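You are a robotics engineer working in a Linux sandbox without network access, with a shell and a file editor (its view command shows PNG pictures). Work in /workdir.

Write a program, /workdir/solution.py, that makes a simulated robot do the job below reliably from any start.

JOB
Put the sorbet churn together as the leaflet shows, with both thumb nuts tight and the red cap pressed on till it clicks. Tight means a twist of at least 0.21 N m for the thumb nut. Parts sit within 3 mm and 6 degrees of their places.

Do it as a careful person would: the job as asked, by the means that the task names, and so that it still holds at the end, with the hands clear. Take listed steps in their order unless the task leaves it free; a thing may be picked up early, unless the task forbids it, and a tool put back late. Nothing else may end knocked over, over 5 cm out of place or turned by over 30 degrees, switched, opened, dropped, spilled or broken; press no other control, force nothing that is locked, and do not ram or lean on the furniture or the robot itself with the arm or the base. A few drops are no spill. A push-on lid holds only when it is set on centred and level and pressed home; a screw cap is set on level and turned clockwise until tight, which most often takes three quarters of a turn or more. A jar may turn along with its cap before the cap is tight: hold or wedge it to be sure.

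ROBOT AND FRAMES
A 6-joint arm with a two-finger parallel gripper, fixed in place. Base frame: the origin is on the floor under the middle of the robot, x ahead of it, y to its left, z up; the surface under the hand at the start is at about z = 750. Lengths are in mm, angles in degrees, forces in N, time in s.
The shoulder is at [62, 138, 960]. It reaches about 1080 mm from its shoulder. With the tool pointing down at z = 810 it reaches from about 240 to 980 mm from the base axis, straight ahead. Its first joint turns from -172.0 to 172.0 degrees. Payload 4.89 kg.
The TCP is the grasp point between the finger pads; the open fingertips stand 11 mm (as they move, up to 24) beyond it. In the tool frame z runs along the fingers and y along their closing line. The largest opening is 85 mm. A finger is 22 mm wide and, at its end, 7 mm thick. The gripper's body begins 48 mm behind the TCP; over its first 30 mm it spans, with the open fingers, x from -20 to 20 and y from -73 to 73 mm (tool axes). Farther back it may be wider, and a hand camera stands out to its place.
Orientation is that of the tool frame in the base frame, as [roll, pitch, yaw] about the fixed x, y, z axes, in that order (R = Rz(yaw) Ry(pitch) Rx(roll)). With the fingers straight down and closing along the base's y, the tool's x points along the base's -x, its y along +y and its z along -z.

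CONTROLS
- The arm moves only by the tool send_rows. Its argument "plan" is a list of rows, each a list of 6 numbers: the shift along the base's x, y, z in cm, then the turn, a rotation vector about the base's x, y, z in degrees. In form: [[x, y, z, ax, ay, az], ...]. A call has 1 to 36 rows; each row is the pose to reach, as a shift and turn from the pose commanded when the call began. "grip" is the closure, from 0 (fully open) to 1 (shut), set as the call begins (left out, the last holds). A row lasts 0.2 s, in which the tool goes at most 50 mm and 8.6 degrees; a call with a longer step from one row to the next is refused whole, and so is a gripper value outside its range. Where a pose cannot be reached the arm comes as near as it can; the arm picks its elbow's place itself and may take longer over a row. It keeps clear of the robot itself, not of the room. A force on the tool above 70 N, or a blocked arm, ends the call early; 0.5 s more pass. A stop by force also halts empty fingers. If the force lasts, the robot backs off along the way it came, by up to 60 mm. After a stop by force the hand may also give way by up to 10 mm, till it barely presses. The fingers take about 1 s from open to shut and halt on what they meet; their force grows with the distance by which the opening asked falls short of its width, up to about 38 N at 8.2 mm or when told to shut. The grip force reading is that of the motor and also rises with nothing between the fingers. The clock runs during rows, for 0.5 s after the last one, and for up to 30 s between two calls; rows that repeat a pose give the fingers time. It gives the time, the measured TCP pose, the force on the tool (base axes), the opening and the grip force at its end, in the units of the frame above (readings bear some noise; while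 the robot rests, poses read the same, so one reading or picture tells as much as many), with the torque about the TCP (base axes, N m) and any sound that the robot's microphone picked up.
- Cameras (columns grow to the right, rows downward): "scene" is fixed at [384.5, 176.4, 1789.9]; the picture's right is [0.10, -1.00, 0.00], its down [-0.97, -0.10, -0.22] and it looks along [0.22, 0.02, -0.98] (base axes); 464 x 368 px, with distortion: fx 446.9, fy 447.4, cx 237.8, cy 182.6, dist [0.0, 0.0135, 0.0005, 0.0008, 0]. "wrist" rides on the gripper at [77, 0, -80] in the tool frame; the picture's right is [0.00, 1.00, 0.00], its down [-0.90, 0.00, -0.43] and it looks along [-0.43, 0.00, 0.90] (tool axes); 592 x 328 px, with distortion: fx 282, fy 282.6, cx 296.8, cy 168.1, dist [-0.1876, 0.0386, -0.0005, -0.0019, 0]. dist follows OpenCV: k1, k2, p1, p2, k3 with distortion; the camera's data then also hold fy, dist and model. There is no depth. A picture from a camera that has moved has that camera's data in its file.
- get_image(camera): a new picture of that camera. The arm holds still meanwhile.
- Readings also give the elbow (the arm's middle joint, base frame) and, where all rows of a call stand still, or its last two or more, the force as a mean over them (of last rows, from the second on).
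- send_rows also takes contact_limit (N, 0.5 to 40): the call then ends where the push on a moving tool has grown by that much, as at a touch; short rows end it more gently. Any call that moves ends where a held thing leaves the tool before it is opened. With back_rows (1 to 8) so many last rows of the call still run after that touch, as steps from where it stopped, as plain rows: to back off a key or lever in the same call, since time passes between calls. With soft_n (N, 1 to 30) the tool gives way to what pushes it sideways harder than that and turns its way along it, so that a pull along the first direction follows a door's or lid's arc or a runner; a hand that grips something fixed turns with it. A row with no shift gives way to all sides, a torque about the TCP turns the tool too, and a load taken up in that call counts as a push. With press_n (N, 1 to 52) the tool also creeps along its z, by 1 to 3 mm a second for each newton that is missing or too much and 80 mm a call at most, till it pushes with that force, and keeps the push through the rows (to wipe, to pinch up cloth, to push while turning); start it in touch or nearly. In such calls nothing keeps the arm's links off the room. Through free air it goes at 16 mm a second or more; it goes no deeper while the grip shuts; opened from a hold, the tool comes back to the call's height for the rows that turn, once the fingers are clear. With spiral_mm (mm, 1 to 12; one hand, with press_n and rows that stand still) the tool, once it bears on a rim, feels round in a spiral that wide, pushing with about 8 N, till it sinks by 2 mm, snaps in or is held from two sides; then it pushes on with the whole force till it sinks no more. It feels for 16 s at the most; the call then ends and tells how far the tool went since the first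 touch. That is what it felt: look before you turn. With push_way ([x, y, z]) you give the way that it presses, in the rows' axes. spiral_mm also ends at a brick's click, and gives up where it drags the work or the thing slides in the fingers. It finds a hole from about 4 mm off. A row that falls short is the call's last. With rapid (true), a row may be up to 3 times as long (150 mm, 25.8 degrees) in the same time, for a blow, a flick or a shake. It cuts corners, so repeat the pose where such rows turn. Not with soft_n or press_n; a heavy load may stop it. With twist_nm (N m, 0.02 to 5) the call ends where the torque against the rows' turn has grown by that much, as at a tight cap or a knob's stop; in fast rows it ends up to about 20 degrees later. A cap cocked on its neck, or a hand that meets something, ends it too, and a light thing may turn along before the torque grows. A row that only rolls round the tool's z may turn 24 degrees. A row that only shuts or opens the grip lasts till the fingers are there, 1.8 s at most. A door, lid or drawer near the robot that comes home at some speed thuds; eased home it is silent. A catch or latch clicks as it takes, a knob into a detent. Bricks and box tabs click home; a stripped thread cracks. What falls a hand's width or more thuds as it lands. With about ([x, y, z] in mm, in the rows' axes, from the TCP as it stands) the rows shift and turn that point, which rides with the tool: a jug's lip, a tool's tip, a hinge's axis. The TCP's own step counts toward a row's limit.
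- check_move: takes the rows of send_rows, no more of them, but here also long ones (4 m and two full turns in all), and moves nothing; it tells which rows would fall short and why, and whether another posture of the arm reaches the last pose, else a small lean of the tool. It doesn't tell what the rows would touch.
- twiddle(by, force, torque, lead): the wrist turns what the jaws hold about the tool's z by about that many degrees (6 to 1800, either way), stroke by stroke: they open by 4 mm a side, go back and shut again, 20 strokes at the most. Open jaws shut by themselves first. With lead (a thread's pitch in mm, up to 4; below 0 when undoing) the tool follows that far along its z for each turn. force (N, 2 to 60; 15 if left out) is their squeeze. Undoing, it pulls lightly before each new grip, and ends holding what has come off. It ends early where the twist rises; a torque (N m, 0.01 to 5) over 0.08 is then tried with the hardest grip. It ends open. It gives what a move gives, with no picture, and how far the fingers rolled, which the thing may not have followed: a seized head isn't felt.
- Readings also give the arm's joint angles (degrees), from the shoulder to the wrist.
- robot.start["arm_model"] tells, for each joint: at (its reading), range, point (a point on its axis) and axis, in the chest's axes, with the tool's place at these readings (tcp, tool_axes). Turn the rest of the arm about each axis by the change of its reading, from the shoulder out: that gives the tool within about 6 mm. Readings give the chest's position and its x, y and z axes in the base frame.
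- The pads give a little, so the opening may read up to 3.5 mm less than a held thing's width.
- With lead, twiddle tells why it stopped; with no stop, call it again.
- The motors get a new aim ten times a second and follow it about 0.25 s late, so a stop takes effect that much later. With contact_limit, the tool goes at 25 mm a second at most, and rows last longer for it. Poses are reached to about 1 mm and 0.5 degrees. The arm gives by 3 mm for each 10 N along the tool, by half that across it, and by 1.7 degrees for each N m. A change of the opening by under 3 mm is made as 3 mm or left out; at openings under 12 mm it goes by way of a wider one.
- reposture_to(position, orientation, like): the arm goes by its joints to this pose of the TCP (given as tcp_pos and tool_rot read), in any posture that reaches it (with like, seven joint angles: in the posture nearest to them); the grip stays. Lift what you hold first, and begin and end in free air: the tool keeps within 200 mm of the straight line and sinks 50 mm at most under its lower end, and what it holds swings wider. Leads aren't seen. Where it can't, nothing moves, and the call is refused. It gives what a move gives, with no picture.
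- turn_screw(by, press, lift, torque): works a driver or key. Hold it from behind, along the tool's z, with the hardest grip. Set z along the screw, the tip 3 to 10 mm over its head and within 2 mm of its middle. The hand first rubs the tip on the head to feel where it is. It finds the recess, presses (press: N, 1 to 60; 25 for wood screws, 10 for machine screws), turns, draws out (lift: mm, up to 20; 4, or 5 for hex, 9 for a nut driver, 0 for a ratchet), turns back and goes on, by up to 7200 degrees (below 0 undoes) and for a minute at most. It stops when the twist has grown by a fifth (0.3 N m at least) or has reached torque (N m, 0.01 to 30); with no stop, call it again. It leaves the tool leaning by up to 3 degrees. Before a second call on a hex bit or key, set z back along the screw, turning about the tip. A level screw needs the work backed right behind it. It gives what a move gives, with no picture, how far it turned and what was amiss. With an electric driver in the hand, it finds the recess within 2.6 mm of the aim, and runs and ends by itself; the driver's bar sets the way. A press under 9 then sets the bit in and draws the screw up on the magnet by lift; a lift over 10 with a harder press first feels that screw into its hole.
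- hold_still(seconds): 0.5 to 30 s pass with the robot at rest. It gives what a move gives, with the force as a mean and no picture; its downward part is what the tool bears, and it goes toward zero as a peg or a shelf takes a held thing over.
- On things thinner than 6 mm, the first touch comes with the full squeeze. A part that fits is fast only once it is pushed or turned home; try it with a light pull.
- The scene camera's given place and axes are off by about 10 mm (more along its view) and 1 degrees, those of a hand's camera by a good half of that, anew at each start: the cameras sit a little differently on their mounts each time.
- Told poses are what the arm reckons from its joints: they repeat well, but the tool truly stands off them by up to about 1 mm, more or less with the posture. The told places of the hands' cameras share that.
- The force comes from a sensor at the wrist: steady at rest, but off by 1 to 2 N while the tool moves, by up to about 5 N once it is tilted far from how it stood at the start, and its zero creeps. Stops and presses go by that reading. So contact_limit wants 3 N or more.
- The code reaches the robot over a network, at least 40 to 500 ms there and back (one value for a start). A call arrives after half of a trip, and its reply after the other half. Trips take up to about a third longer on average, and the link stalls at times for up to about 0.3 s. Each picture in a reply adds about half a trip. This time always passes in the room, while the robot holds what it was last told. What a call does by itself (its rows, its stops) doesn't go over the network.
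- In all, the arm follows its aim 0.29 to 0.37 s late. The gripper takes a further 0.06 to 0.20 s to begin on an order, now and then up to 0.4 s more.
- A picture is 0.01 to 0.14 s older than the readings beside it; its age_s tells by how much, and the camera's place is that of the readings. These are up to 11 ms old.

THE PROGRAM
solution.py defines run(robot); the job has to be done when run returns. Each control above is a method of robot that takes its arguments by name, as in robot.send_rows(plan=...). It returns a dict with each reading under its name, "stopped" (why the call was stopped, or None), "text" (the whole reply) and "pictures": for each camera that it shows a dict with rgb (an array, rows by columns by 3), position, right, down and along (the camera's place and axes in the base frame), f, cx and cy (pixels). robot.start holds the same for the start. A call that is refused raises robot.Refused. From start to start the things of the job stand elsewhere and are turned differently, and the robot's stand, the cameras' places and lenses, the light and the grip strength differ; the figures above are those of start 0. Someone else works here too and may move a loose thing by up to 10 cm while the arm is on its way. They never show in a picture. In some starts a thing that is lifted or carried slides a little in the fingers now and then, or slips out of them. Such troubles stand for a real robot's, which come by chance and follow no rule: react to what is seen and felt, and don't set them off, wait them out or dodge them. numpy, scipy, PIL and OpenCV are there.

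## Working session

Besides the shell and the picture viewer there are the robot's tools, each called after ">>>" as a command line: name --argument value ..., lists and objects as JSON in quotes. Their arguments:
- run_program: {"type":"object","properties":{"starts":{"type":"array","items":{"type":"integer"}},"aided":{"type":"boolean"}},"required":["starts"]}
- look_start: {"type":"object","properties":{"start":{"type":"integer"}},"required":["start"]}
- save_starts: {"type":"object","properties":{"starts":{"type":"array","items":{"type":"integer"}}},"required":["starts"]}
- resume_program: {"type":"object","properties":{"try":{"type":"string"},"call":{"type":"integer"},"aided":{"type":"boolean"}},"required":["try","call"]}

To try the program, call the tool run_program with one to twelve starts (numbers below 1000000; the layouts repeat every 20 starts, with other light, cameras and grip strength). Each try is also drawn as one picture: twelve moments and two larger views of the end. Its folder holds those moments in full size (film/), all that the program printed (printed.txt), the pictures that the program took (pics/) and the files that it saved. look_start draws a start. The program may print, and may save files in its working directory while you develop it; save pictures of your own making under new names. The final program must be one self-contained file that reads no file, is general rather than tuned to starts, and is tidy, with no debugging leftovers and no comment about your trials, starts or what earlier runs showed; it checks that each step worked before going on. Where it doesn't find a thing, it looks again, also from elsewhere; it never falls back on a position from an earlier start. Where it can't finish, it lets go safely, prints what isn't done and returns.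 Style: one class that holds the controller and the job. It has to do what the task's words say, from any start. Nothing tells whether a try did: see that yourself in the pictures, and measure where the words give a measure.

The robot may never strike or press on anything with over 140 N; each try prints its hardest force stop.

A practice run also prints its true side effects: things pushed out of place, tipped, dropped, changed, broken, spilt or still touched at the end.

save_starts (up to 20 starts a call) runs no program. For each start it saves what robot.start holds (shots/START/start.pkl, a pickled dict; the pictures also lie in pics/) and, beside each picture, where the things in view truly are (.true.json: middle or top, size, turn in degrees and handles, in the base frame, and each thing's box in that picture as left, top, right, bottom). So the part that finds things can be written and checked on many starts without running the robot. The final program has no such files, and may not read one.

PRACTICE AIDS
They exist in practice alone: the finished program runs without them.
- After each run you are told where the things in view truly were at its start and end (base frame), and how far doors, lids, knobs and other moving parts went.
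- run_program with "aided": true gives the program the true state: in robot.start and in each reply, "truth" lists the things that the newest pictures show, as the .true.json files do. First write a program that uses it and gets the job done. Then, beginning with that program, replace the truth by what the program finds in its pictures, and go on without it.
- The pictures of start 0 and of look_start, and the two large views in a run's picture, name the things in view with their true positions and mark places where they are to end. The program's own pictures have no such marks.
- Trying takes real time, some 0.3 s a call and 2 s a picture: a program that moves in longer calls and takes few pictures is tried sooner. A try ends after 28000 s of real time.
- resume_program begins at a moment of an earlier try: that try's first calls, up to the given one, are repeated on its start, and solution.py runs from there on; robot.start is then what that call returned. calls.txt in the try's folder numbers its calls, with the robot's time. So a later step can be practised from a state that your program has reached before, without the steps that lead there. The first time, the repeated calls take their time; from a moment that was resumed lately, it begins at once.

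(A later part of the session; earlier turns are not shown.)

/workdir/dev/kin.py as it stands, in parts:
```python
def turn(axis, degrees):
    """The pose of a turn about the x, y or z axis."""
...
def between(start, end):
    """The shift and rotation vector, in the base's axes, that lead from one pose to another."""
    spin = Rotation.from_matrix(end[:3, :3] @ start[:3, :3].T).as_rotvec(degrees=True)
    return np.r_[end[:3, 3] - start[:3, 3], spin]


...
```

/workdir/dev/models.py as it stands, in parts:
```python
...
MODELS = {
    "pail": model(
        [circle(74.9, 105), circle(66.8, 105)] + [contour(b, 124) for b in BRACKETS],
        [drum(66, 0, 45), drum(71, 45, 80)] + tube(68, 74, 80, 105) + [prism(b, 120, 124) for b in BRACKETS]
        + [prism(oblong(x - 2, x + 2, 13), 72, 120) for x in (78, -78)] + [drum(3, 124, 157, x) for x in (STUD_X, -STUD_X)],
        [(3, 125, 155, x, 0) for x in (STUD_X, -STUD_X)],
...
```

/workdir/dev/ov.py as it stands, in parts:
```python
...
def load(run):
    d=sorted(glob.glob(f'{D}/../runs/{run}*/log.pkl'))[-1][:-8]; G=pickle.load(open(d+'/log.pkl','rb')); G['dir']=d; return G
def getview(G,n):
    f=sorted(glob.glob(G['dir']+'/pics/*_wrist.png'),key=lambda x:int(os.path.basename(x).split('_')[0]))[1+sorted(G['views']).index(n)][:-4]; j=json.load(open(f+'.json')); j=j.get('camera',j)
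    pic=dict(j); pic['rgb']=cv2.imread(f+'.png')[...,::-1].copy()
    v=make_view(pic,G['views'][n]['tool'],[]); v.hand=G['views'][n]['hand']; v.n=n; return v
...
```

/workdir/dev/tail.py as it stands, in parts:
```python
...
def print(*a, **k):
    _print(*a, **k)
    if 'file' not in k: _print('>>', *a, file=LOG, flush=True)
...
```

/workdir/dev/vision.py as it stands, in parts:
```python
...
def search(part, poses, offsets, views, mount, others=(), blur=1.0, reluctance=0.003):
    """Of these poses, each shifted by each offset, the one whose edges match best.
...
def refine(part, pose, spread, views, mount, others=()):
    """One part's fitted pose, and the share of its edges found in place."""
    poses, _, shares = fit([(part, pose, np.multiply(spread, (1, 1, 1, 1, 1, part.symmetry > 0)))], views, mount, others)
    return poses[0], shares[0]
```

>>> run_program --starts '[27,37,38,39,40,42]'

```text
start 27: the program ran to its end; ended at 985 s after 370 calls; force stops 0; side effects: none; picture: runs/020_start27/film.png
truly, at the start (base frame, mm): churn pail middle [815.0, 281.0, 828.0], turned -90.0 degrees; churn canister middle [968.0, 491.0, 800.0], turned -22.0 degrees; churn dasher middle [646.0, 280.0, 825.0], turned 158.0 degrees; canister lid middle [765.0, 472.0, 762.0], turned -13.0 degrees; gear bridge middle [625.0, -37.0, 773.0], turned 86.0 degrees; large gear middle [849.0, 103.0, 760.0], turned 92.0 degrees; small gear middle [727.0, -50.0, 778.0], turned 83.0 degrees; churn crank middle [735.0, 124.0, 772.0], turned -172.0 degrees; thumb nut middle [708.0, 43.0, 758.0], turned -72.0 degrees; thumb nut middle [728.0, -133.0, 758.0], turned -179.0 degrees; shaft cap middle [864.0, -16.0, 757.0], turned -57.0 degrees
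truly, at the end (base frame, mm): churn pail middle [815.0, 281.0, 828.0], turned -90.0 degrees; churn canister middle [815.0, 281.0, 814.0], turned 54.0 degrees; canister lid middle [816.0, 281.0, 869.0], turned -27.0 degrees; gear bridge middle [815.0, 282.0, 898.0], turned -90.0 degrees; large gear middle [816.0, 282.0, 901.0], turned 91.0 degrees; small gear middle [816.0, 237.0, 919.0], turned -179.0 degrees; churn crank middle [816.0, 210.0, 949.0], turned -89.0 degrees; thumb nut middle [814.0, 369.0, 899.0], turned -16.0 degrees; thumb nut middle [815.0, 193.0, 899.0], turned -101.0 degrees; shaft cap middle [816.0, 281.0, 918.0], turned -26.0 degrees
The churn is put together.

start 37: the program ran to its end; ended at 1042 s after 360 calls; force stops 0; side effects: none; picture: runs/020_start37/film.png
truly, at the start (base frame, mm): churn pail middle [697.0, 107.0, 828.0], turned -92.0 degrees; churn canister middle [847.0, 334.0, 800.0], turned -101.0 degrees; churn dasher middle [724.0, 334.0, 825.0], turned -46.0 degrees; canister lid middle [685.0, 456.0, 762.0], turned 84.0 degrees; gear bridge middle [568.0, 192.0, 773.0], turned -99.0 degrees; large gear middle [799.0, -57.0, 760.0], turned 98.0 degrees; small gear middle [564.0, -98.0, 778.0], turned -139.0 degrees; churn crank middle [673.0, -168.0, 772.0], turned 106.0 degrees; thumb nut middle [546.0, -4.0, 758.0], turned -153.0 degrees; thumb nut middle [603.0, -36.0, 758.0], turned 172.0 degrees; shaft cap middle [724.0, -24.0, 757.0], turned -119.0 degrees
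truly, at the end (base frame, mm): churn pail middle [697.0, 107.0, 828.0], turned -92.0 degrees; churn canister middle [698.0, 108.0, 814.0], turned -118.0 degrees; canister lid middle [698.0, 107.0, 869.0], turned 51.0 degrees; gear bridge middle [698.0, 108.0, 898.0], turned 88.0 degrees; large gear middle [698.0, 108.0, 901.0], turned 177.0 degrees; small gear middle [700.0, 152.0, 919.0], turned 178.0 degrees; churn crank middle [700.0, 179.0, 949.0], turned 88.0 degrees; thumb nut middle [700.0, 195.0, 899.0], turned -103.0 degrees; thumb nut middle [694.0, 19.0, 899.0], turned -134.0 degrees; shaft cap middle [698.0, 108.0, 918.0], turned -107.0 degrees
The churn is put together.

start 38: the program ran to its end; ended at 1251 s after 427 calls; force stops 0; side effects: none; picture: runs/020_start38/film.png
truly, at the start (base frame, mm): churn pail middle [763.0, 267.0, 828.0], turned -97.0 degrees; churn canister middle [879.0, 569.0, 800.0], turned 21.0 degrees; churn dasher middle [698.0, 455.0, 825.0], turned -172.0 degrees; canister lid middle [557.0, 484.0, 762.0], turned -156.0 degrees; gear bridge middle [620.0, 290.0, 773.0], turned -83.0 degrees; large gear middle [565.0, 103.0, 760.0], turned 57.0 degrees; small gear middle [774.0, 123.0, 778.0], turned -102.0 degrees; churn crank middle [667.0, 83.0, 772.0], turned 168.0 degrees; thumb nut middle [613.0, -72.0, 758.0], turned 17.0 degrees; thumb nut middle [766.0, 34.0, 758.0], turned 120.0 degrees; shaft cap middle [678.0, -11.0, 757.0], turned -141.0 degrees
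truly, at the end (base frame, mm): churn pail middle [762.0, 268.0, 828.0], turned -96.0 degrees; churn canister middle [762.0, 268.0, 814.0], turned -165.0 degrees; canister lid middle [762.0, 268.0, 869.0], turned -174.0 degrees; gear bridge middle [762.0, 267.0, 898.0], turned -96.0 degrees; large gear middle [762.0, 267.0, 901.0], turned 83.0 degrees; small gear middle [757.0, 223.0, 919.0], turned -180.0 degrees; churn crank middle [758.0, 196.0, 949.0], turned -90.0 degrees; thumb nut middle [753.0, 180.0, 899.0], turned 78.0 degrees; thumb nut middle [771.0, 355.0, 899.0], turned 180.0 degrees; shaft cap middle [762.0, 267.0, 918.0], turned -116.0 degrees
Trying again: the bridge has slipped out of the fingers.
Trying again: the fingers missed the small gear.
The churn is put together.

start 39: the program ran to its end; ended at 1110 s after 395 calls; force stops 0; side effects: none; picture: runs/020_start39/film.png
truly, at the start (base frame, mm): churn pail middle [665.0, 251.0, 828.0], turned -93.0 degrees; churn canister middle [815.0, 414.0, 800.0], turned -30.0 degrees; churn dasher middle [768.0, 539.0, 825.0], turned 111.0 degrees; canister lid middle [508.0, 411.0, 762.0], turned 156.0 degrees; gear bridge middle [530.0, 211.0, 773.0], turned -99.0 degrees; large gear middle [708.0, 91.0, 760.0], turned 17.0 degrees; small gear middle [624.0, 29.0, 778.0], turned 177.0 degrees; churn crank middle [442.0, -41.0, 772.0], turned 93.0 degrees; thumb nut middle [599.0, 115.0, 758.0], turned -5.0 degrees; thumb nut middle [565.0, -15.0, 758.0], turned 97.0 degrees; shaft cap middle [579.0, -57.0, 757.0], turned -79.0 degrees; leaflet middle [881.0, 111.0, 883.0], turned -91.0 degrees
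truly, at the end (base frame, mm): churn pail middle [664.0, 252.0, 828.0], turned -92.0 degrees; churn canister middle [665.0, 252.0, 814.0], turned -32.0 degrees; canister lid middle [665.0, 252.0, 869.0], turned 140.0 degrees; gear bridge middle [665.0, 252.0, 898.0], turned -92.0 degrees; large gear middle [665.0, 252.0, 901.0], turned 88.0 degrees; small gear middle [663.0, 207.0, 919.0], turned -92.0 degrees; churn crank middle [663.0, 180.0, 949.0], turned -92.0 degrees; thumb nut middle [668.0, 340.0, 899.0], turned 40.0 degrees; thumb nut middle [661.0, 164.0, 899.0], turned -130.0 degrees; shaft cap middle [665.0, 252.0, 918.0], turned -51.0 degrees; leaflet middle [881.0, 111.0, 883.0], turned -91.0 degrees
The churn is put together.

start 40: the program ran to its end; ended at 1088 s after 397 calls; force stops 0; side effects: none; picture: runs/020_start40/film.png
truly, at the start (base frame, mm): churn pail middle [718.0, 169.0, 828.0], turned -103.0 degrees; churn canister middle [870.0, 458.0, 800.0], turned 85.0 degrees; churn dasher middle [755.0, 528.0, 825.0], turned -158.0 degrees; canister lid middle [673.0, 366.0, 762.0], turned 34.0 degrees; gear bridge middle [574.0, 157.0, 773.0], turned -92.0 degrees; large gear middle [682.0, -49.0, 760.0], turned 3.0 degrees; small gear middle [789.0, -105.0, 778.0], turned -37.0 degrees; churn crank middle [592.0, -31.0, 772.0], turned 3.0 degrees; thumb nut middle [537.0, 357.0, 758.0], turned -152.0 degrees; thumb nut middle [576.0, -120.0, 758.0], turned -70.0 degrees; shaft cap middle [516.0, 202.0, 757.0], turned 96.0 degrees; leaflet middle [957.0, 162.0, 883.0], turned -85.0 degrees
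truly, at the end (base frame, mm): churn pail middle [718.0, 169.0, 828.0], turned -103.0 degrees; churn canister middle [719.0, 169.0, 814.0], turned -153.0 degrees; canister lid middle [718.0, 169.0, 869.0], turned 25.0 degrees; gear bridge middle [718.0, 169.0, 898.0], turned 77.0 degrees; large gear middle [717.0, 169.0, 901.0], turned 77.0 degrees; small gear middle [728.0, 212.0, 919.0], turned -104.0 degrees; churn crank middle [735.0, 239.0, 949.0], turned 76.0 degrees; thumb nut middle [738.0, 255.0, 899.0], turned -144.0 degrees; thumb nut middle [699.0, 83.0, 899.0], turned -54.0 degrees; shaft cap middle [718.0, 169.0, 918.0], turned 83.0 degrees; leaflet middle [957.0, 162.0, 883.0], turned -85.0 degrees
Trying again: the lid has slipped out of the fingers.
The churn is put together.

start 42: the program ran to its end; ended at 1158 s after 402 calls; force stops 0; side effects: none; picture: runs/020_start42/film.png
truly, at the start (base frame, mm): churn pail middle [767.0, 278.0, 828.0], turned -90.0 degrees; churn canister middle [779.0, 437.0, 800.0], turned 175.0 degrees; churn dasher middle [907.0, 502.0, 825.0], turned 65.0 degrees; canister lid middle [629.0, 497.0, 762.0], turned -101.0 degrees; gear bridge middle [652.0, 289.0, 773.0], turned -89.0 degrees; large gear middle [709.0, 46.0, 760.0], turned -68.0 degrees; small gear middle [883.0, 363.0, 778.0], turned -36.0 degrees; churn crank middle [600.0, 42.0, 772.0], turned -51.0 degrees; thumb nut middle [595.0, 153.0, 758.0], turned -51.0 degrees; thumb nut middle [684.0, -65.0, 758.0], turned -82.0 degrees; shaft cap middle [802.0, -1.0, 757.0], turned -61.0 degrees
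truly, at the end (base frame, mm): churn pail middle [767.0, 278.0, 828.0], turned -89.0 degrees; churn canister middle [767.0, 278.0, 814.0], turned 146.0 degrees; canister lid middle [768.0, 277.0, 869.0], turned -116.0 degrees; gear bridge middle [767.0, 279.0, 898.0], turned -90.0 degrees; large gear middle [767.0, 278.0, 901.0], turned -1.0 degrees; small gear middle [768.0, 234.0, 919.0], turned -89.0 degrees; churn crank middle [768.0, 207.0, 949.0], turned -89.0 degrees; thumb nut middle [766.0, 366.0, 899.0], turned -70.0 degrees; thumb nut middle [768.0, 190.0, 899.0], turned -9.0 degrees; shaft cap middle [767.0, 278.0, 918.0], turned -32.0 degrees
The churn is put together.
```

```bash
cd /workdir/dev && grep -nE 'HEIGHT|SLID|^>>|== (square|look_again|set_down)' ../runs/020_start38/log.txt | cut -c1-120; ./lg 020_start38 'pick small gear' 'Trying' 150 | head -24;  ./lg 020_start38 'square_up' 'let_go' 220; for s in 27 37 39 40 42; do grep -c HEIGHT ../runs/020_start$s/log.txt; grep 'HEIGHT small' ../runs/020_start$s/log.txt | cut -d' ' -f4 | tr '\n' ' '; done
```

```text
164:HEIGHT canister 0.2,-0.7,0.0,-0.1,-0.1,-0.1
224:HEIGHT dasher -0.4,0.1,0.4,0.0,0.0,-0.1
275:HEIGHT lid 0.5,0.1,-0.3,0.0,-0.2,-0.1
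313:== set_down
315:>> Trying again: the bridge has slipped out of the fingers.
316:== look_again bridge
394:HEIGHT bridge -0.0,0.1,-0.1,0.0,0.0,0.1
445:HEIGHT nut -0.2,1.0,1.7,0.2,0.0,0.1
501:HEIGHT nut -0.4,-0.4,6.0,-0.2,0.4,-0.2
579:HEIGHT large gear -0.1,0.0,-0.1,0.0,-0.0,-0.2
580:== square_up
627:HEIGHT cap 0.3,0.2,1.5,-0.0,0.1,0.0
679:>> Trying again: the fingers missed the small gear.
680:== look_again small gear
749:HEIGHT small gear 0.6,0.5,0.0,0.0,-0.0,-0.1
750:== square_up
796:HEIGHT crank 0.0,-0.3,4.4,-0.0,0.0,-0.1
800:HEIGHT crank 0.0,-0.3,4.4,-0.0,0.0,-0.1
803:HEIGHT crank -0.1,-0.3,0.6,0.1,-0.0,-0.1
804:== square_up
815:>> The churn is put together.
== pick small gear
#332 2r[0,0,0] {'grip': 0.62} p=761.8,268.3,983.4 r=179.9,0.1,-171.0 F=0.6,-0.6,0.4 T=0.09,0.09,-0.01 w=32.5
#334 20r[-7.2,-173.9,-54.9,16.2,10.3,-132.2]  p=754.7,94.9,928.5 r=180.0,-14.9,55.6 F=-0.5,0.2,0.5 T=-0.05,-0.07,-0.02 w=32.5
#335 3r[-0.5,0.1,-21.6]  p=753.8,95.0,906.8 r=180.0,-14.8,55.7 F=0.3,0.3,0.1 T=-0.03,0.03,0.00 w=32.5
fit246 small gear v[336] 773.1 123.6 750.0 0.0 0.0 77.9 d=-0.3,-0.6,0,0,0,-0.4 s=0.57
fit247 small gear v[336] 773.3 123.8 750.0 0.0 0.0 108.0 d=0.2,0.1,0,0,0,0.0 s=0.46
fit248 small gear v[336] 773.2 123.9 750.0 0.0 0.0 137.9 d=0.0,0.2,0,0,0,-0.0 s=0.45
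fit249 small gear v[336] 773.1 123.6 750.0 0.0 0.0 77.9 d=0,0,0,0,0,-0.0 s=0.56
fit250 small gear v[336] 773.3 123.8 750.0 0.0 0.0 107.9 d=0.2,0.2,0,0,0,0.1 s=0.45
fit251 small gear v[336] 773.2 123.8 750.0 0.0 0.0 137.8 d=0.1,0.2,0,0,0,-0.0 s=0.45
#337 4r[10.5,15.5,-72.4,0,0,-0.5]  p=764.5,110.8,834.3 r=-180.0,-14.8,55.2 F=0.2,0,0.4 T=-0.01,0.02,0.01 w=32.5
fit252 small gear v[338] 773.2 124.4 750.0 0.0 0.0 77.5 d=0.1,-0.2,0,0,0,-0.4 s=0.40
fit253 small gear v[338] 773.2 124.3 750.0 0.0 0.0 107.5 d=0.0,-0.1,0,0,0,0.0 s=0.38
fit254 small gear v[338] 773.2 124.3 750.0 0.0 0.0 137.5 d=0,-0.1,0,0,0,0.0 s=0.35
fit255 small gear v[336, 338] 773.2 124.3 750.0 0.0 0.0 77.6 d=0.0,-0.1,0,0,0,0.1 s=0.41
fit256 small gear v[336, 338] 773.3 124.1 750.0 0.0 0.0 107.7 d=0.1,-0.2,0,0,0,0.1 s=0.42
fit257 small gear v[336, 338] 773.2 124.2 750.0 0.0 0.0 137.7 d=0.0,-0.1,0,0,0,0.1 s=0.40
#339 4r[-3.0,3.3,0,0,0,-15.2]  p=761.7,113.5,833.9 r=-179.9,-14.8,40.0 F=-0.6,0.4,-0.4 T=-0.03,-0.11,-0.01 w=32.5
#341 3r[-0.3,0.2,0.3,0,-0.1,0.1]  p=761.6,114.1,834.5 r=-179.9,-14.8,40.0 F=-0.6,0.2,-0.3 T=-0.02,-0.11,-0.02 w=32.5
#342 3r[-0.2,-0.1,0,0,-0.1,0.1]  p=760.4,113.4,834.7 r=-179.9,-14.8,40.0 F=-0.3,1.0,-0.1 T=-0.13,-0.05,-0.02 w=32.5
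#343 3r[0.2,0.1,-0.1,0,-0.1,0]  p=761.3,113.6,834.8 r=179.9,-15.5,40.1 F=-0.7,1.0,0.2 T=-0.13,-0.10,-0.04 w=32.5
#344 3r[-0.1,0,-0.1,0,0.1,0]  p=761.1,113.4,834.7 r=179.9,-15.5,40.1 F=0.2,0.7,-0.4 T=-0.08,0.01,-0.01 w=32.5
#345 3r[0,0.1,-0.1,0,0.1,0]  p=760.8,113.9,834.2 r=179.9,-15.0,40.5 F=0.1,0.5,0.3 T=-0.08,0.00,-0.02 w=32.5
#346 16r[8.9,7.5,-43.5] cl6 p=769.6,121.7,790.8 r=179.9,-15.0,40.5 F=-0.1,0.5,0.3 T=-0.08,-0.02,-0.01 w=32.5
== square_up
== let_go
== square_up
== let_go
== square_up
== let_go
12
0.2,-0.2,-0.1,0.1,-0.1,-0.0 10
0.1,0.2,0.0,0.0,0.0,0.1 10
-0.5,-0.4,0.1,0.1,0.2,-0.2 10
-0.0,0.4,-0.0,0.0,-0.0,0.0 13
-0.3,-0.4,7.8,0.2,0.0,0.2 -0.2,-0.4,7.8,0.3,-0.0,0.2 -0.3,-0.7,7.7,0.3,-0.0,0.1 -0.2,-0.6,7.8,0.3,-0.0,0.1 
```

```bash
cd /workdir/dev && sed -n '674,815p' ../runs/020_start38/log.txt | grep -v '^view' | grep -E '^(#3(4[6-9]|50)|fit.*(whole|small|bridge|crank|large)|==|HEI)' | cut -c1-125 | awk 'NR<6 || NR>22' | tail -62; grep -E '^fit.*whole' ../runs/020_start38/log.txt | grep ' 750.0 ' | cut -d' ' -f1,3- | cut -c1-90 | tail -14
```

```text
#348 t1079.6 2r[0.0,0.0,0.0,0.0,0.0,0.0]  p=769.6,121.6,790.8 r=179.9,-15.0,40.5 F=-0.1,0.3,0.4 T=-0.06,-0.02,-0.01 w=8.7 mea
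== let_go
#349 t1081.6 2r[0.0,0.0,0.0,0.0,0.0,0.0] {'grip': 0.62} p=769.6,121.6,790.8 r=179.9,-15.0,40.5 F=-0.2,0.4,0.5 T=-0.07,-0.03,-
#350 t1083.0 2r[0.0,0.0,0.0,0.0,0.0,0.0]  p=769.6,121.6,790.8 r=179.9,-15.0,40.5 F=0.0,0.3,0.1 T=-0.04,-0.02,0.00 w=32.8 mean
== look_again small gear
fit274 small gear v[373, 375] 817.6 175.6 750.0 0.0 0.0 109.5 d=0.0,-0.1,0.0,0.0,0.0,0.1 s=0.40
fit275 small gear v[373, 375] 817.6 175.6 750.0 0.0 0.0 139.4 d=0.1,-0.1,0.0,0.0,0.0,0.0 s=0.41
fit276 whole v[381] 817.5 175.8 774.3 -0.0 0.1 145.2 d=-0.4,0.4,-0.0,0.0,-0.0,-1.5 s=0.57
fit277 whole v[381] 816.7 176.2 773.5 -0.0 1.7 146.6 d=0.2,-0.1,-0.0,-0.0,-0.0,-0.0 s=0.52
== bring bridge
fit278 whole v[385] 772.5 253.8 965.4 -0.0 0.2 63.3 d=-0.1,-0.1,-0.0,-0.0,0.0,-0.0 s=0.52
fit279 whole v[385] 772.8 254.4 964.6 -0.1 2.9 63.4 d=-0.1,-0.1,0.0,0.2,-0.1,0.0 s=0.47
fit280 whole v[385] 761.8 268.8 750.0 0.0 0.0 84.1 d=-0.0,-0.1,0.0,0.0,0.0,0.1 s=0.60
fit281 bridge v[385] 761.7 268.1 875.0 0.0 0.0 -95.8 d=-0.1,-0.5,0.0,0.0,0.0,-0.1 s=0.80
== insert
fit282 whole v[387] 756.6 222.9 956.7 -0.1 -0.0 63.0 d=-0.0,-0.1,0.0,-0.0,0.0,0.0 s=0.52
fit283 whole v[387] 757.0 223.6 956.0 -0.1 2.5 63.0 d=-0.1,-0.1,0.1,0.3,-0.2,0.0 s=0.50
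HEIGHT small gear 0.6,0.5,0.0,0.0,-0.0,-0.1
== square_up
== let_go
== check_seated small gear
fit284 small gear v[397] 757.4 223.7 891.1 0.0 0.0 -4.7 d=-0.4,-0.5,0.1,0.0,0.0,1.1 s=0.60
== fit_part crank small gear
== pick crank
fit285 crank v[401] 692.7 78.9 750.0 0.0 0.0 165.7 d=-0.1,0.4,0.0,0.0,0.0,-2.5 s=0.57
fit286 crank v[401] 692.7 79.0 750.0 0.0 0.0 165.7 d=0.0,0.0,0.0,0.0,0.0,-2.1 s=0.58
fit287 crank v[403] 692.6 78.8 750.0 0.0 0.0 168.0 d=-0.1,-0.2,0.0,0.0,0.0,0.1 s=0.68
fit288 crank v[401, 403] 692.6 78.9 750.0 0.0 0.0 165.7 d=0.0,0.1,0.0,0.0,0.0,-2.3 s=0.59
fit289 whole v[408] 693.2 79.2 760.2 -0.0 0.0 -11.8 d=0.1,-0.0,-0.0,0.0,0.0,2.7 s=0.64
fit290 whole v[408] 693.0 79.2 760.3 -0.0 1.2 -14.5 d=-0.0,0.0,0.1,-0.1,-0.3,0.0 s=0.51
== bring small gear
fit291 whole v[412] 762.3 258.9 977.3 -0.1 -0.0 82.2 d=0.0,-0.0,-0.0,0.0,-0.0,-0.0 s=0.30
fit292 whole v[412] 762.1 257.4 978.7 -0.1 -0.4 82.3 d=0.0,0.1,0.6,0.4,-0.1,0.0 s=0.32
fit293 whole v[412] 761.8 269.1 750.0 0.0 0.0 84.0 d=-0.0,0.3,0.0,0.0,0.0,-0.0 s=0.62
fit294 small gear v[412] 757.3 224.0 891.0 0.0 0.0 -4.8 d=0.0,0.0,0.0,0.0,0.0,0.0 s=0.00
== insert
fit295 whole v[414] 757.5 224.6 969.1 -0.1 -0.0 82.2 d=0.0,0.1,0.0,0.0,-0.0,-0.0 s=0.30
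fit296 whole v[414] 757.5 224.5 968.9 -0.1 -2.0 82.2 d=-0.0,0.1,0.6,0.5,-0.1,-0.0 s=0.36
HEIGHT crank 0.0,-0.3,4.4,-0.0,0.0,-0.1
fit297 whole v[417] 757.4 223.8 942.6 -0.1 0.1 82.2 d=0.0,0.0,0.0,0.0,0.0,0.0 s=0.30
fit298 whole v[417] 757.4 223.6 942.5 -0.1 -4.9 82.3 d=-0.0,-0.2,0.7,0.5,-0.1,0.0 s=0.36
HEIGHT crank 0.0,-0.3,4.4,-0.0,0.0,-0.1
HEIGHT crank -0.1,-0.3,0.6,0.1,-0.0,-0.1
== square_up
== let_go
== check_seated crank
fit299 crank v[426] 757.2 224.6 928.4 0.0 0.0 -90.0 d=-0.1,0.8,0.4,0.0,0.0,4.9 s=0.59
fit98 v[45] 762.2 269.2 750.0 0.0 0.0 83.6 d=0.0,-0.5,0.0,0.0,0.0,0.0 s=0.73
fit111 v[83] 762.1 268.6 750.0 0.0 0.0 83.7 d=-0.1,-0.6,0.0,0.0,0.0,0.1 s=0.68
fit124 v[117] 762.0 268.9 750.0 0.0 0.0 83.6 d=-0.1,0.4,0.0,0.0,0.0,-0.1 s=0.73
fit153 v[161, 163, 165] 762.1 268.6 750.0 0.0 0.0 83.7 d=0.1,-0.3,0.0,0.0,0.0,0.1 s=0.65
fit169 v[180] 761.9 268.8 750.0 0.0 0.0 83.6 d=-0.2,0.2,0.0,0.0,0.0,-0.1 s=0.69
fit182 v[214] 761.9 268.5 750.0 0.0 0.0 83.7 d=0.1,0.2,0.0,0.0,0.0,0.2 s=0.74
fit195 v[251] 762.0 269.6 750.0 0.0 0.0 84.3 d=0.1,0.1,0.0,0.0,0.0,-0.0 s=0.73
fit228 v[284] 761.7 268.8 750.0 0.0 0.0 84.0 d=-0.5,0.0,0.0,0.0,0.0,-0.2 s=0.63
fit241 v[313] 761.6 269.0 750.0 0.0 0.0 84.0 d=-0.1,0.2,0.0,0.0,0.0,-0.0 s=0.58
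fit260 v[364, 366, 368] 761.8 268.9 750.0 0.0 0.0 84.0 d=0.2,-0.1,0.0,0.0,0.0,0.0 s=0.59
fit280 v[385] 761.8 268.8 750.0 0.0 0.0 84.1 d=-0.0,-0.1,0.0,0.0,0.0,0.1 s=0.60
fit293 v[412] 761.8 269.1 750.0 0.0 0.0 84.0 d=-0.0,0.3,0.0,0.0,0.0,-0.0 s=0.62
```

```bash
cd /workdir/dev && cat ov.py; python3 ov.py 020_start38 289 291 295 297 v412 v417
```

```text
from lib import *
import re
def load(run):
    d=sorted(glob.glob(f'{D}/../runs/{run}*/log.pkl'))[-1][:-8]; G=pickle.load(open(d+'/log.pkl','rb')); G['dir']=d; return G
def getview(G,n):
    f=sorted(glob.glob(G['dir']+'/pics/*_wrist.png'),key=lambda x:int(os.path.basename(x).split('_')[0]))[1+sorted(G['views']).index(n)][:-4]; j=json.load(open(f+'.json')); j=j.get('camera',j)
    pic=dict(j); pic['rgb']=cv2.imread(f+'.png')[...,::-1].copy()
    v=make_view(pic,G['views'][n]['tool'],[]); v.hand=G['views'][n]['hand']; v.n=n; return v
def show(G,k,full=False,out=420,size=None):
    F=G['fits'][k]; v=getview(G,F['views'][-1]); v.hand=F['hands'][0]
    items=[(p or n,q) for n,p,q in zip(F['names'],F['parts'],F['poses'])]
    return overlay(v,F['mount'],items,[o for o in F['others'] if not any(np.allclose(o[1],b) for b in F['before'])],size=size,out=out)
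if __name__=='__main__':
    G=load(sys.argv[1]); ims=[]
    for a in sys.argv[2:]:
        if a[0]=='v': ims.append(getview(G,int(a[1:])).rgb[::-1,::-1].astype(np.uint8))
        else: ims.append(show(G,int(a),out=500))
    mont(ims,2 if len(ims) in (2,4) or sys.argv[2][0]=='v' else 3,f'{D}/../pics/a.png')
```

View /workdir/pics/a.png

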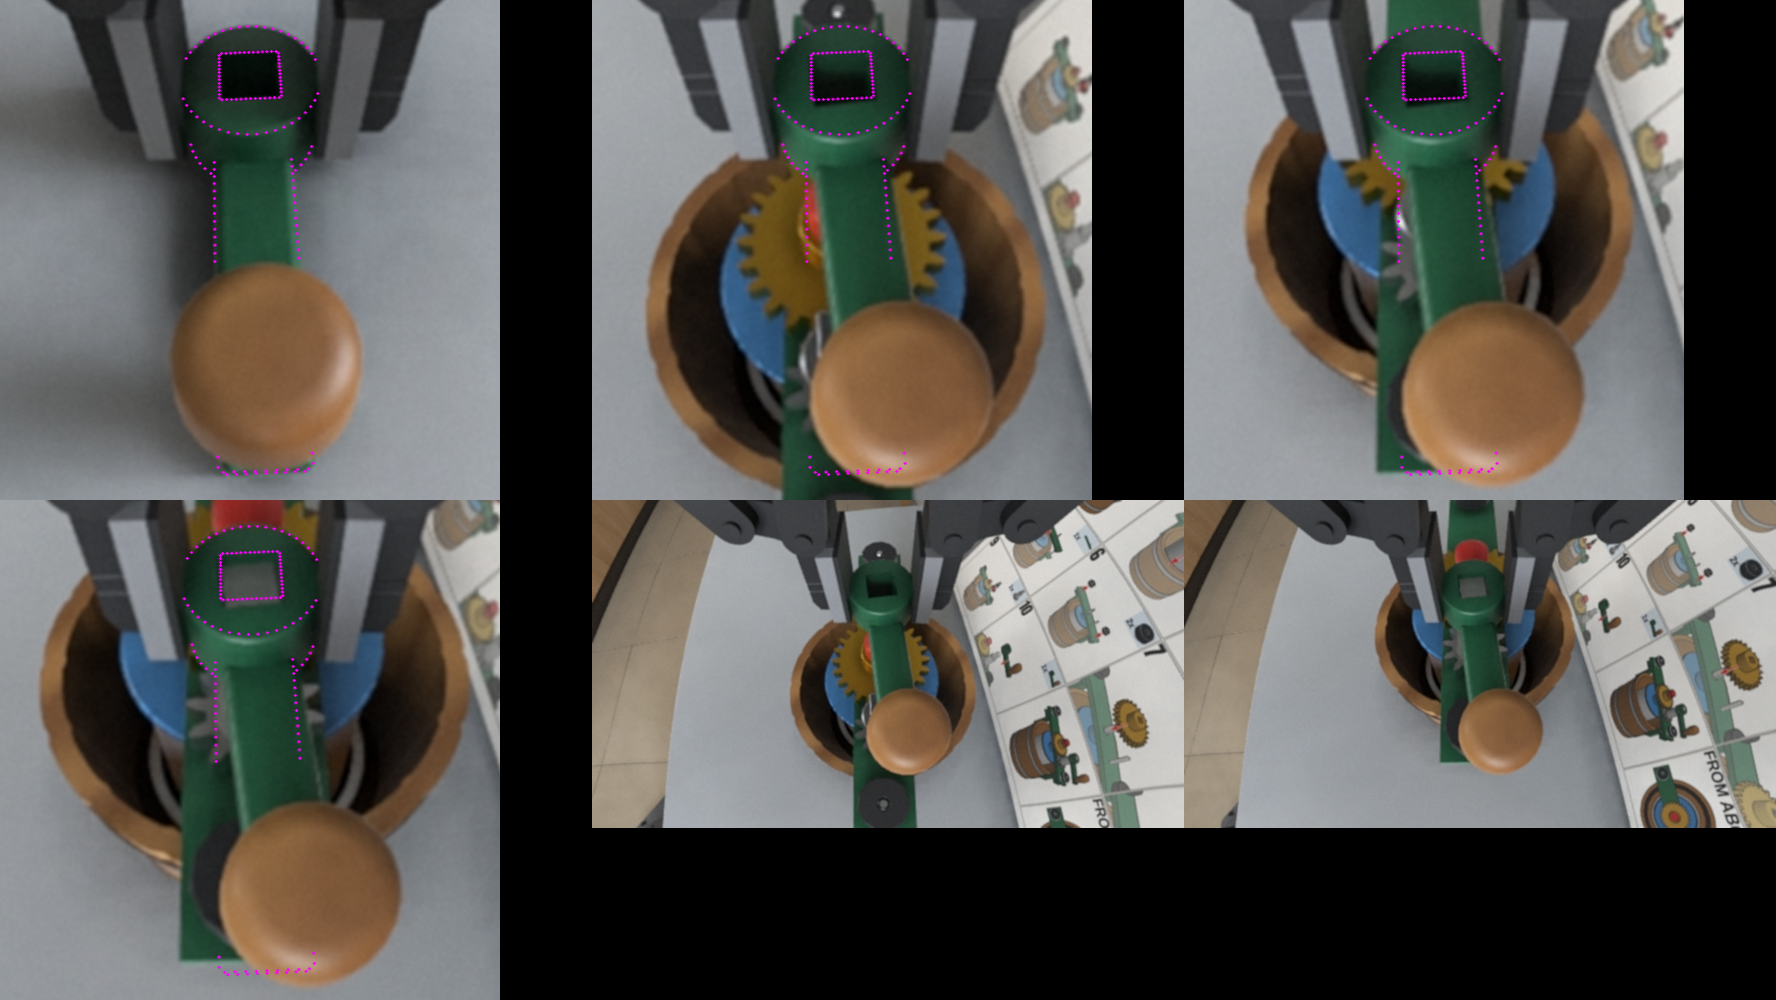

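```bash
cd /workdir/dev && cat vision.py
```

```text
def project(lens, points):
    """The pixels of points in the camera's frame; those outside the lens's field fall far off."""
    k1, k2, p1, p2, k3 = lens["dist"]
    depth = np.maximum(points[..., 2], 1.0)
    x, y = points[..., 0] / depth, points[..., 1] / depth
    r2 = x * x + y * y
    radial = np.where(r2 < 3.5, 1 + r2 * (k1 + r2 * (k2 + r2 * k3)), 5.0)
    u = x * radial + 2 * p1 * x * y + p2 * (r2 + 2 * x * x)
    v = y * radial + 2 * p2 * x * y + p1 * (r2 + 2 * y * y)
    return np.stack([lens["f"] * u + lens["cx"], lens["fy"] * v + lens["cy"]], -1)


def sample(image, pixels):
    """The image at a two-dimensional array of pixels."""
    return cv2.remap(image, pixels.astype(np.float32), None, cv2.INTER_LINEAR, borderMode=cv2.BORDER_REPLICATE)


def in_frame(view, pixels, margin=3):
    size = np.array(view.rgb.shape[1::-1])
    return np.all((pixels > margin) & (pixels < size - 1 - margin), axis=-1)


def opponents(rgb):
    """Brightness and two colour differences, the latter stressed since shadows leave them alone."""
    mix = np.array([[0.3, 0.5, 0.2], [0.9, -0.9, 0.0], [0.45, 0.45, -0.9]], np.float32)
    return rgb @ mix.T


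def edge_field(rgb):
    """The direction of edges as cosine and sine of twice its angle, fading out where they are weak."""
    image = opponents(cv2.GaussianBlur(rgb, (0, 0), 0.7))
    gx, gy = cv2.Sobel(image, cv2.CV_32F, 1, 0) / 8, cv2.Sobel(image, cv2.CV_32F, 0, 1) / 8
    xx, yy, xy = (gx * gx).sum(-1), (gy * gy).sum(-1), (gx * gy).sum(-1)
    floor = 3 * np.median(xx + yy) + (0.025 * image[..., 0] + 0.5) ** 2
    return np.dstack([xx - yy, 2 * xy]) / (xx + yy + floor)[..., None]


def camera_pose(picture):
    pose = shift(*picture["position"])
    axes = np.stack([picture["right"], picture["down"], picture["along"]], axis=1)
    pose[:3, :3] = Rotation.from_matrix(axes).as_matrix()
    return pose


def make_view(picture, tool, hand):
    """A picture of the wrist camera; hand lists the solids that ride along in front of it."""
    rgb = picture["rgb"].astype(np.float32)
    return SimpleNamespace(rgb=rgb, lens=picture, tool=tool, hand=hand, edges=edge_field(rgb), signal=opponents(rgb))


def hidden(points, eye, solids, margin):
    """Which points the solids, grown by the margin, hide from the eye."""
    result = np.zeros(len(points), bool)
    for solid in solids:
        room = solid.faces[:, 3] + margin - points @ solid.faces[:, :3].T
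        rate = (eye - points) @ solid.faces[:, :3].T + 1e-9
        enter = np.where(rate < 0, room / rate, 0).max(axis=1)
        leave = np.where(rate > 0, room / rate, 1).min(axis=1)
        result |= enter < leave
    return result


def unhidden(points, pose, view, mount, others):
    """Which points of a part at this pose neither the fingers nor other parts hide."""
    camera = view.tool @ mount
    seen = in_frame(view, project(view.lens, apply(inv(camera) @ pose, points)))
    for solids, place, margin in [(view.hand, view.tool, 0.8)] + [(MODELS[n].solids, p, -0.5) for n, p in others]:
        seen &= ~hidden(apply(inv(place) @ pose, points), apply(inv(place), camera[:3, 3]), solids, margin)
    return seen


def visible_edges(part, pose, view, mount, others):
    """The points on a part's edges that a view shows, and the normals of these edges in the picture."""
    to_camera = inv(view.tool @ mount) @ pose
    eye = inv(to_camera)[:3, 3]
    edges = [part.edges]
    for radius, z0, z1, x, y in part.rods:
        distance, bearing = np.hypot(eye[0] - x, eye[1] - y), np.arctan2(eye[1] - y, eye[0] - x)
        if distance > radius + 0.12 * (eye[2] - z0):
            angles = bearing + np.array([-1, 1]) * np.arccos(radius / distance)
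            edges.append(uprights(np.c_[x + radius * np.cos(angles), y + radius * np.sin(angles)], z0, z1))
    edges = np.vstack(edges)
    seen = ~hidden(edges[:, :3], eye, part.solids, -0.2) & unhidden(edges[:, :3], pose, view, mount, others)
    points, directions = edges[seen, :3], edges[seen, 3:]
    along = project(view.lens, apply(to_camera, points + directions)) - project(view.lens, apply(to_camera, points))
    length = np.linalg.norm(along, axis=1)
    long_enough = length > 0.15 * np.median(length) if len(length) else length > 0
    return points[long_enough], (along[:, ::-1] * (1, -1) / (length[:, None] + 1e-9))[long_enough]


def search(part, poses, offsets, views, mount, others=(), blur=1.0, reluctance=0.003):
    """Of these poses, each shifted by each offset, the one whose edges match best.

    Where the pictures leave it open, the first pose and no offset are preferred.
    """
    fields = [cv2.GaussianBlur(view.edges, (0, 0), blur) if blur else view.edges for view in views]
    best = (-1.0, poses[0])
    for pose in poses:
        total, count = np.zeros(len(offsets)), 10
        for view, field in zip(views, fields):
            points, normals = visible_edges(part, pose, view, mount, others)
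            if len(points):
                to_camera = inv(view.tool @ mount)
                spots = apply(to_camera @ pose, points) + (offsets @ to_camera[:3, :3].T)[:, None]
                doubled = np.c_[normals[:, 0] ** 2 - normals[:, 1] ** 2, 2 * normals[:, 0] * normals[:, 1]]
                total += np.einsum("knc,nc->k", sample(field, project(view.lens, spots)), doubled)
                count += len(points)
        score = total / count - reluctance * (np.linalg.norm(offsets, axis=1) + np.linalg.norm(between(poses[0], pose)[3:]))
        if score.max() > best[0]:
            best = (score.max(), shift(*offsets[score.argmax()]) @ pose)
    return best[1]


def nearest_edges(view, pixels, normals, reach):
    """How far along each normal the picture's edge lies, in pixels, and how clear it is (0 to 1)."""
    steps = np.arange(-2 * reach - 1, 2 * reach + 1.1, 0.5)
    line = pixels[:, None] + normals[:, None] * steps[:, None]
    aside = (normals[:, ::-1] * (1, -1))[:, None]
    profile = sum(sample(view.signal, line + k * aside) for k in (-1, 0, 1)) / 3
    slope = np.linalg.norm(profile[:, 3:] - profile[:, :-3], axis=2) / 1.5
    steps = steps[:-3] + 0.75
    left, middle, right = slope[:, :-2], slope[:, 1:-1], slope[:, 2:]
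    merit = np.where((middle >= left) & (middle > right), middle, 0) * np.exp(-0.5 * (steps[1:-1] / reach) ** 2)
    at = np.arange(len(pixels)), merit.argmax(axis=1)
    fraction = (left[at] - right[at]) / np.minimum(left[at] - 2 * middle[at] + right[at], -1e-6) / 2
    floor = 0.04 * profile[..., 0].mean(axis=1) + 2
    return steps[1:-1][at[1]] + 0.5 * np.clip(fraction, -0.5, 0.5), merit[at] ** 2 / (merit[at] ** 2 + floor ** 2)


def fit(items, views, mount, others=(), mount_spread=(0,) * 6):
    """Fits the poses of parts, and with mount_spread the camera's mount too, to the edges in the views.

    Each item is (model, pose, spread); a spread tells how far the pose may be off along and about its own
    axes (mm, degrees). Returns the poses, the mount, and for each part the share of its edges found in place.
    """
    scale = np.array([spread for _, _, spread in items] + [mount_spread], float)
    state, shares = np.zeros(scale.shape), np.zeros(len(items))
    for reach in (2.5, 2.0, 1.5, 1.2, 1.0, 1.0):
        rows, gaps, weights, clarity, owners = [], [], [], [], []
        for (k, (part, start, _)), view in product(enumerate(items), views):
            def pixels_at(state):
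                to_camera = inv(view.tool @ mount @ nudge(state[-1] * scale[-1])) @ start @ nudge(state[k] * scale[k])
                return project(view.lens, apply(to_camera, points))

            points, normals = visible_edges(part, start @ nudge(state[k] * scale[k]), view, mount @ nudge(state[-1] * scale[-1]),
                                            [(name, pose) for name, pose in others if pose is not start])
            if len(points):
                pixels, slopes = pixels_at(state), np.zeros((len(points), *state.shape))
                for owner, axis in product((k, -1), range(6)):
                    if scale[owner, axis]:
                        trial = state.copy()
                        trial[owner, axis] += 0.01
                        slopes[:, owner, axis] = np.sum((pixels_at(trial) - pixels) * normals, axis=1) / 0.01
                gap, clear = nearest_edges(view, pixels, normals, reach)
                rows.append(slopes.reshape(len(points), -1))
                gaps.append(gap)
                weights.append(clear * min(1.0, 60 / len(points)))
                clarity.append(clear)
                owners.append(np.full(len(points), k))
        if not rows:
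            break
        rows, gaps, weights, clarity, owners = (np.concatenate(pieces) for pieces in (rows, gaps, weights, clarity, owners))
        step = np.zeros(state.size)
        for _ in range(4):
            weighted = rows.T * weights / (1 + ((gaps - rows @ step) / (0.5 * reach)) ** 2)
            step = np.linalg.solve(weighted @ rows + np.eye(state.size), weighted @ gaps - state.ravel())
        state += step.reshape(state.shape)
        in_place = clarity * (np.abs(gaps - rows @ step) < 0.8)
        shares = np.bincount(owners, in_place, len(items)) / (np.bincount(owners, minlength=len(items)) + 10)
    changes = [nudge(six) for six in state * scale]
    return [start @ change for (_, start, _), change in zip(items, changes)], mount @ changes[-1], shares


def refine(part, pose, spread, views, mount, others=()):
    """One part's fitted pose, and the share of its edges found in place."""
    poses, _, shares = fit([(part, pose, np.multiply(spread, (1, 1, 1, 1, 1, part.symmetry > 0)))], views, mount, others)
    return poses[0], shares[0]
```

```bash
cd /workdir/dev && cat > t17.py <<'E'
from ov import *
for run in sys.argv[1:]:
    G=load(run); F=G['fits']; n=0; t0=time.time()
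    for k in range(len(F)-1):
        a,b=F[k],F[k+1]
        if a['names']==['whole']==b['names'] and a['views']==b['views'] and len(a['views'])==1 and not a['others'] and not b['others'] and a['parts'][0].symmetry:
            part,start,mount=a['parts'][0],a['before'][0],a['mount']; v=getview(G,a['views'][0]); v.hand=a['hands'][0]; views=[v]
            kind=[m for m in MODELS if len(MODELS[m].edges)==len(part.edges)][0]
            pose,share=a['poses'][0],a['shares'][0]
            slides = np.array([(x, 0, z) for x in np.arange(-1.6, 1.7, 0.8) for z in np.arange(-24, 4.1, 0.8)]) @ start[:3, :3].T
            swings = [start @ turn(axis, angle) for axis, most in (("y", 30), ("z", 12)) for angle in sorted(np.arange(-most, most + 1, 1.5), key=abs)]
            slid = search(part, swings, slides, views, mount, (), 1.5)
            slid, s = refine(part, slid, (0.4, 0.1, 1.5, 0.1, 1, 1), views, mount)
            n+=1
            old=b['shares'][0]>share+0.08 and np.linalg.norm(between(pose,b['poses'][0]))>1.2
            new=s>share+0.08 and np.linalg.norm(between(pose,slid))>1.2
            if old or new or share<0.38: print(run[-2:],k,kind,f'{share:.2f} old {old:d} {b["shares"][0]:.2f} new {new:d} {s:.2f}',between(np.eye(4),inv(pose)@slid).round(1))
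    print(run,n,round(time.time()-t0))
E
(python3 t17.py 020_start38 020_start27 020_start37 020_start39 020_start40 020_start42 > /tmp/a.txt & python3 t17.py 019_start43 019_start47 019_start52 019_start53 019_start54 019_start55 > /tmp/b.txt; wait; cat /tmp/a.txt /tmp/b.txt)
```

```text
38 291 crank 0.30 old 0 0.32 new 1 0.46 [-1.5  0.   1.3  0.  -0.3  5.6]
38 295 crank 0.30 old 0 0.36 new 1 0.44 [-1.7 -0.   1.4  0.  -0.3  5.8]
38 297 crank 0.30 old 0 0.36 new 1 0.46 [-1.5  0.   1.3  0.  -0.4  5.6]
020_start38 23 5
020_start27 21 4
020_start37 21 5
020_start39 23 5
40 109 dasher 0.27 old 0 0.34 new 1 0.66 [ 0.1 -0.  -0.6  0.   0.3 -4.1]
40 113 dasher 0.29 old 0 0.36 new 1 0.75 [ 0.  -0.  -0.7  0.   0.6 -4.1]
020_start40 23 4
020_start42 25 5
43 175 bridge 0.25 old 1 0.80 new 1 0.79 [ 0.6 -0.  -3.8  0.   0.1 -0.1]
43 285 crank 0.38 old 0 0.38 new 1 0.56 [-0.   0.  -0.1  0.  -0.6  2.5]
43 289 crank 0.44 old 0 0.40 new 1 0.57 [-0.   0.  -0.1  0.  -0.7  2.3]
019_start43 27 5
019_start47 22 4
52 243 small gear 0.38 old 1 0.57 new 1 0.63 [ 0.1 -0.  -2.3  0.   0.2  1.2]
52 256 crank 0.41 old 0 0.47 new 1 0.66 [-0.2  0.   0.3 -0.   0.4  1.4]
52 260 crank 0.45 old 0 0.52 new 1 0.61 [-0.2 -0.   0.3 -0.   0.3  1.6]
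019_start52 21 5
53 103 dasher 0.25 old 0 0.31 new 1 0.61 [ 0.1 -0.  -2.3 -0.   0.3  3.6]
53 107 dasher 0.27 old 0 0.30 new 1 0.62 [ 0.  -0.  -2.3 -0.1  0.5  3.6]
53 109 dasher 0.20 old 0 0.26 new 1 0.55 [ 0.1 -0.  -2.8 -0.  -0.   3.7]
53 111 dasher 0.20 old 0 0.21 new 1 0.56 [-0.6  0.  -1.9 -0.  -0.4  3.6]
53 113 dasher 0.19 old 0 0.21 new 1 0.50 [-0.7  0.  -1.2 -0.   0.2  3.5]
53 115 dasher 0.21 old 0 0.21 new 1 0.50 [-0.7  0.  -1.1 -0.   0.2  3.5]
53 222 large gear 0.26 old 1 0.74 new 1 0.75 [-0.1  0.  -7.1  0.   0.2 -0. ]
019_start53 26 6
019_start54 27 6
55 163 large gear 0.16 old 1 0.76 new 1 0.77 [-0.1 -0.  -4.3  0.  -1.  -0.4]
55 197 small gear 0.59 old 1 0.68 new 1 0.68 [-0.1  0.  -0.1 -0.   1.3  0.1]
019_start55 24 5
```

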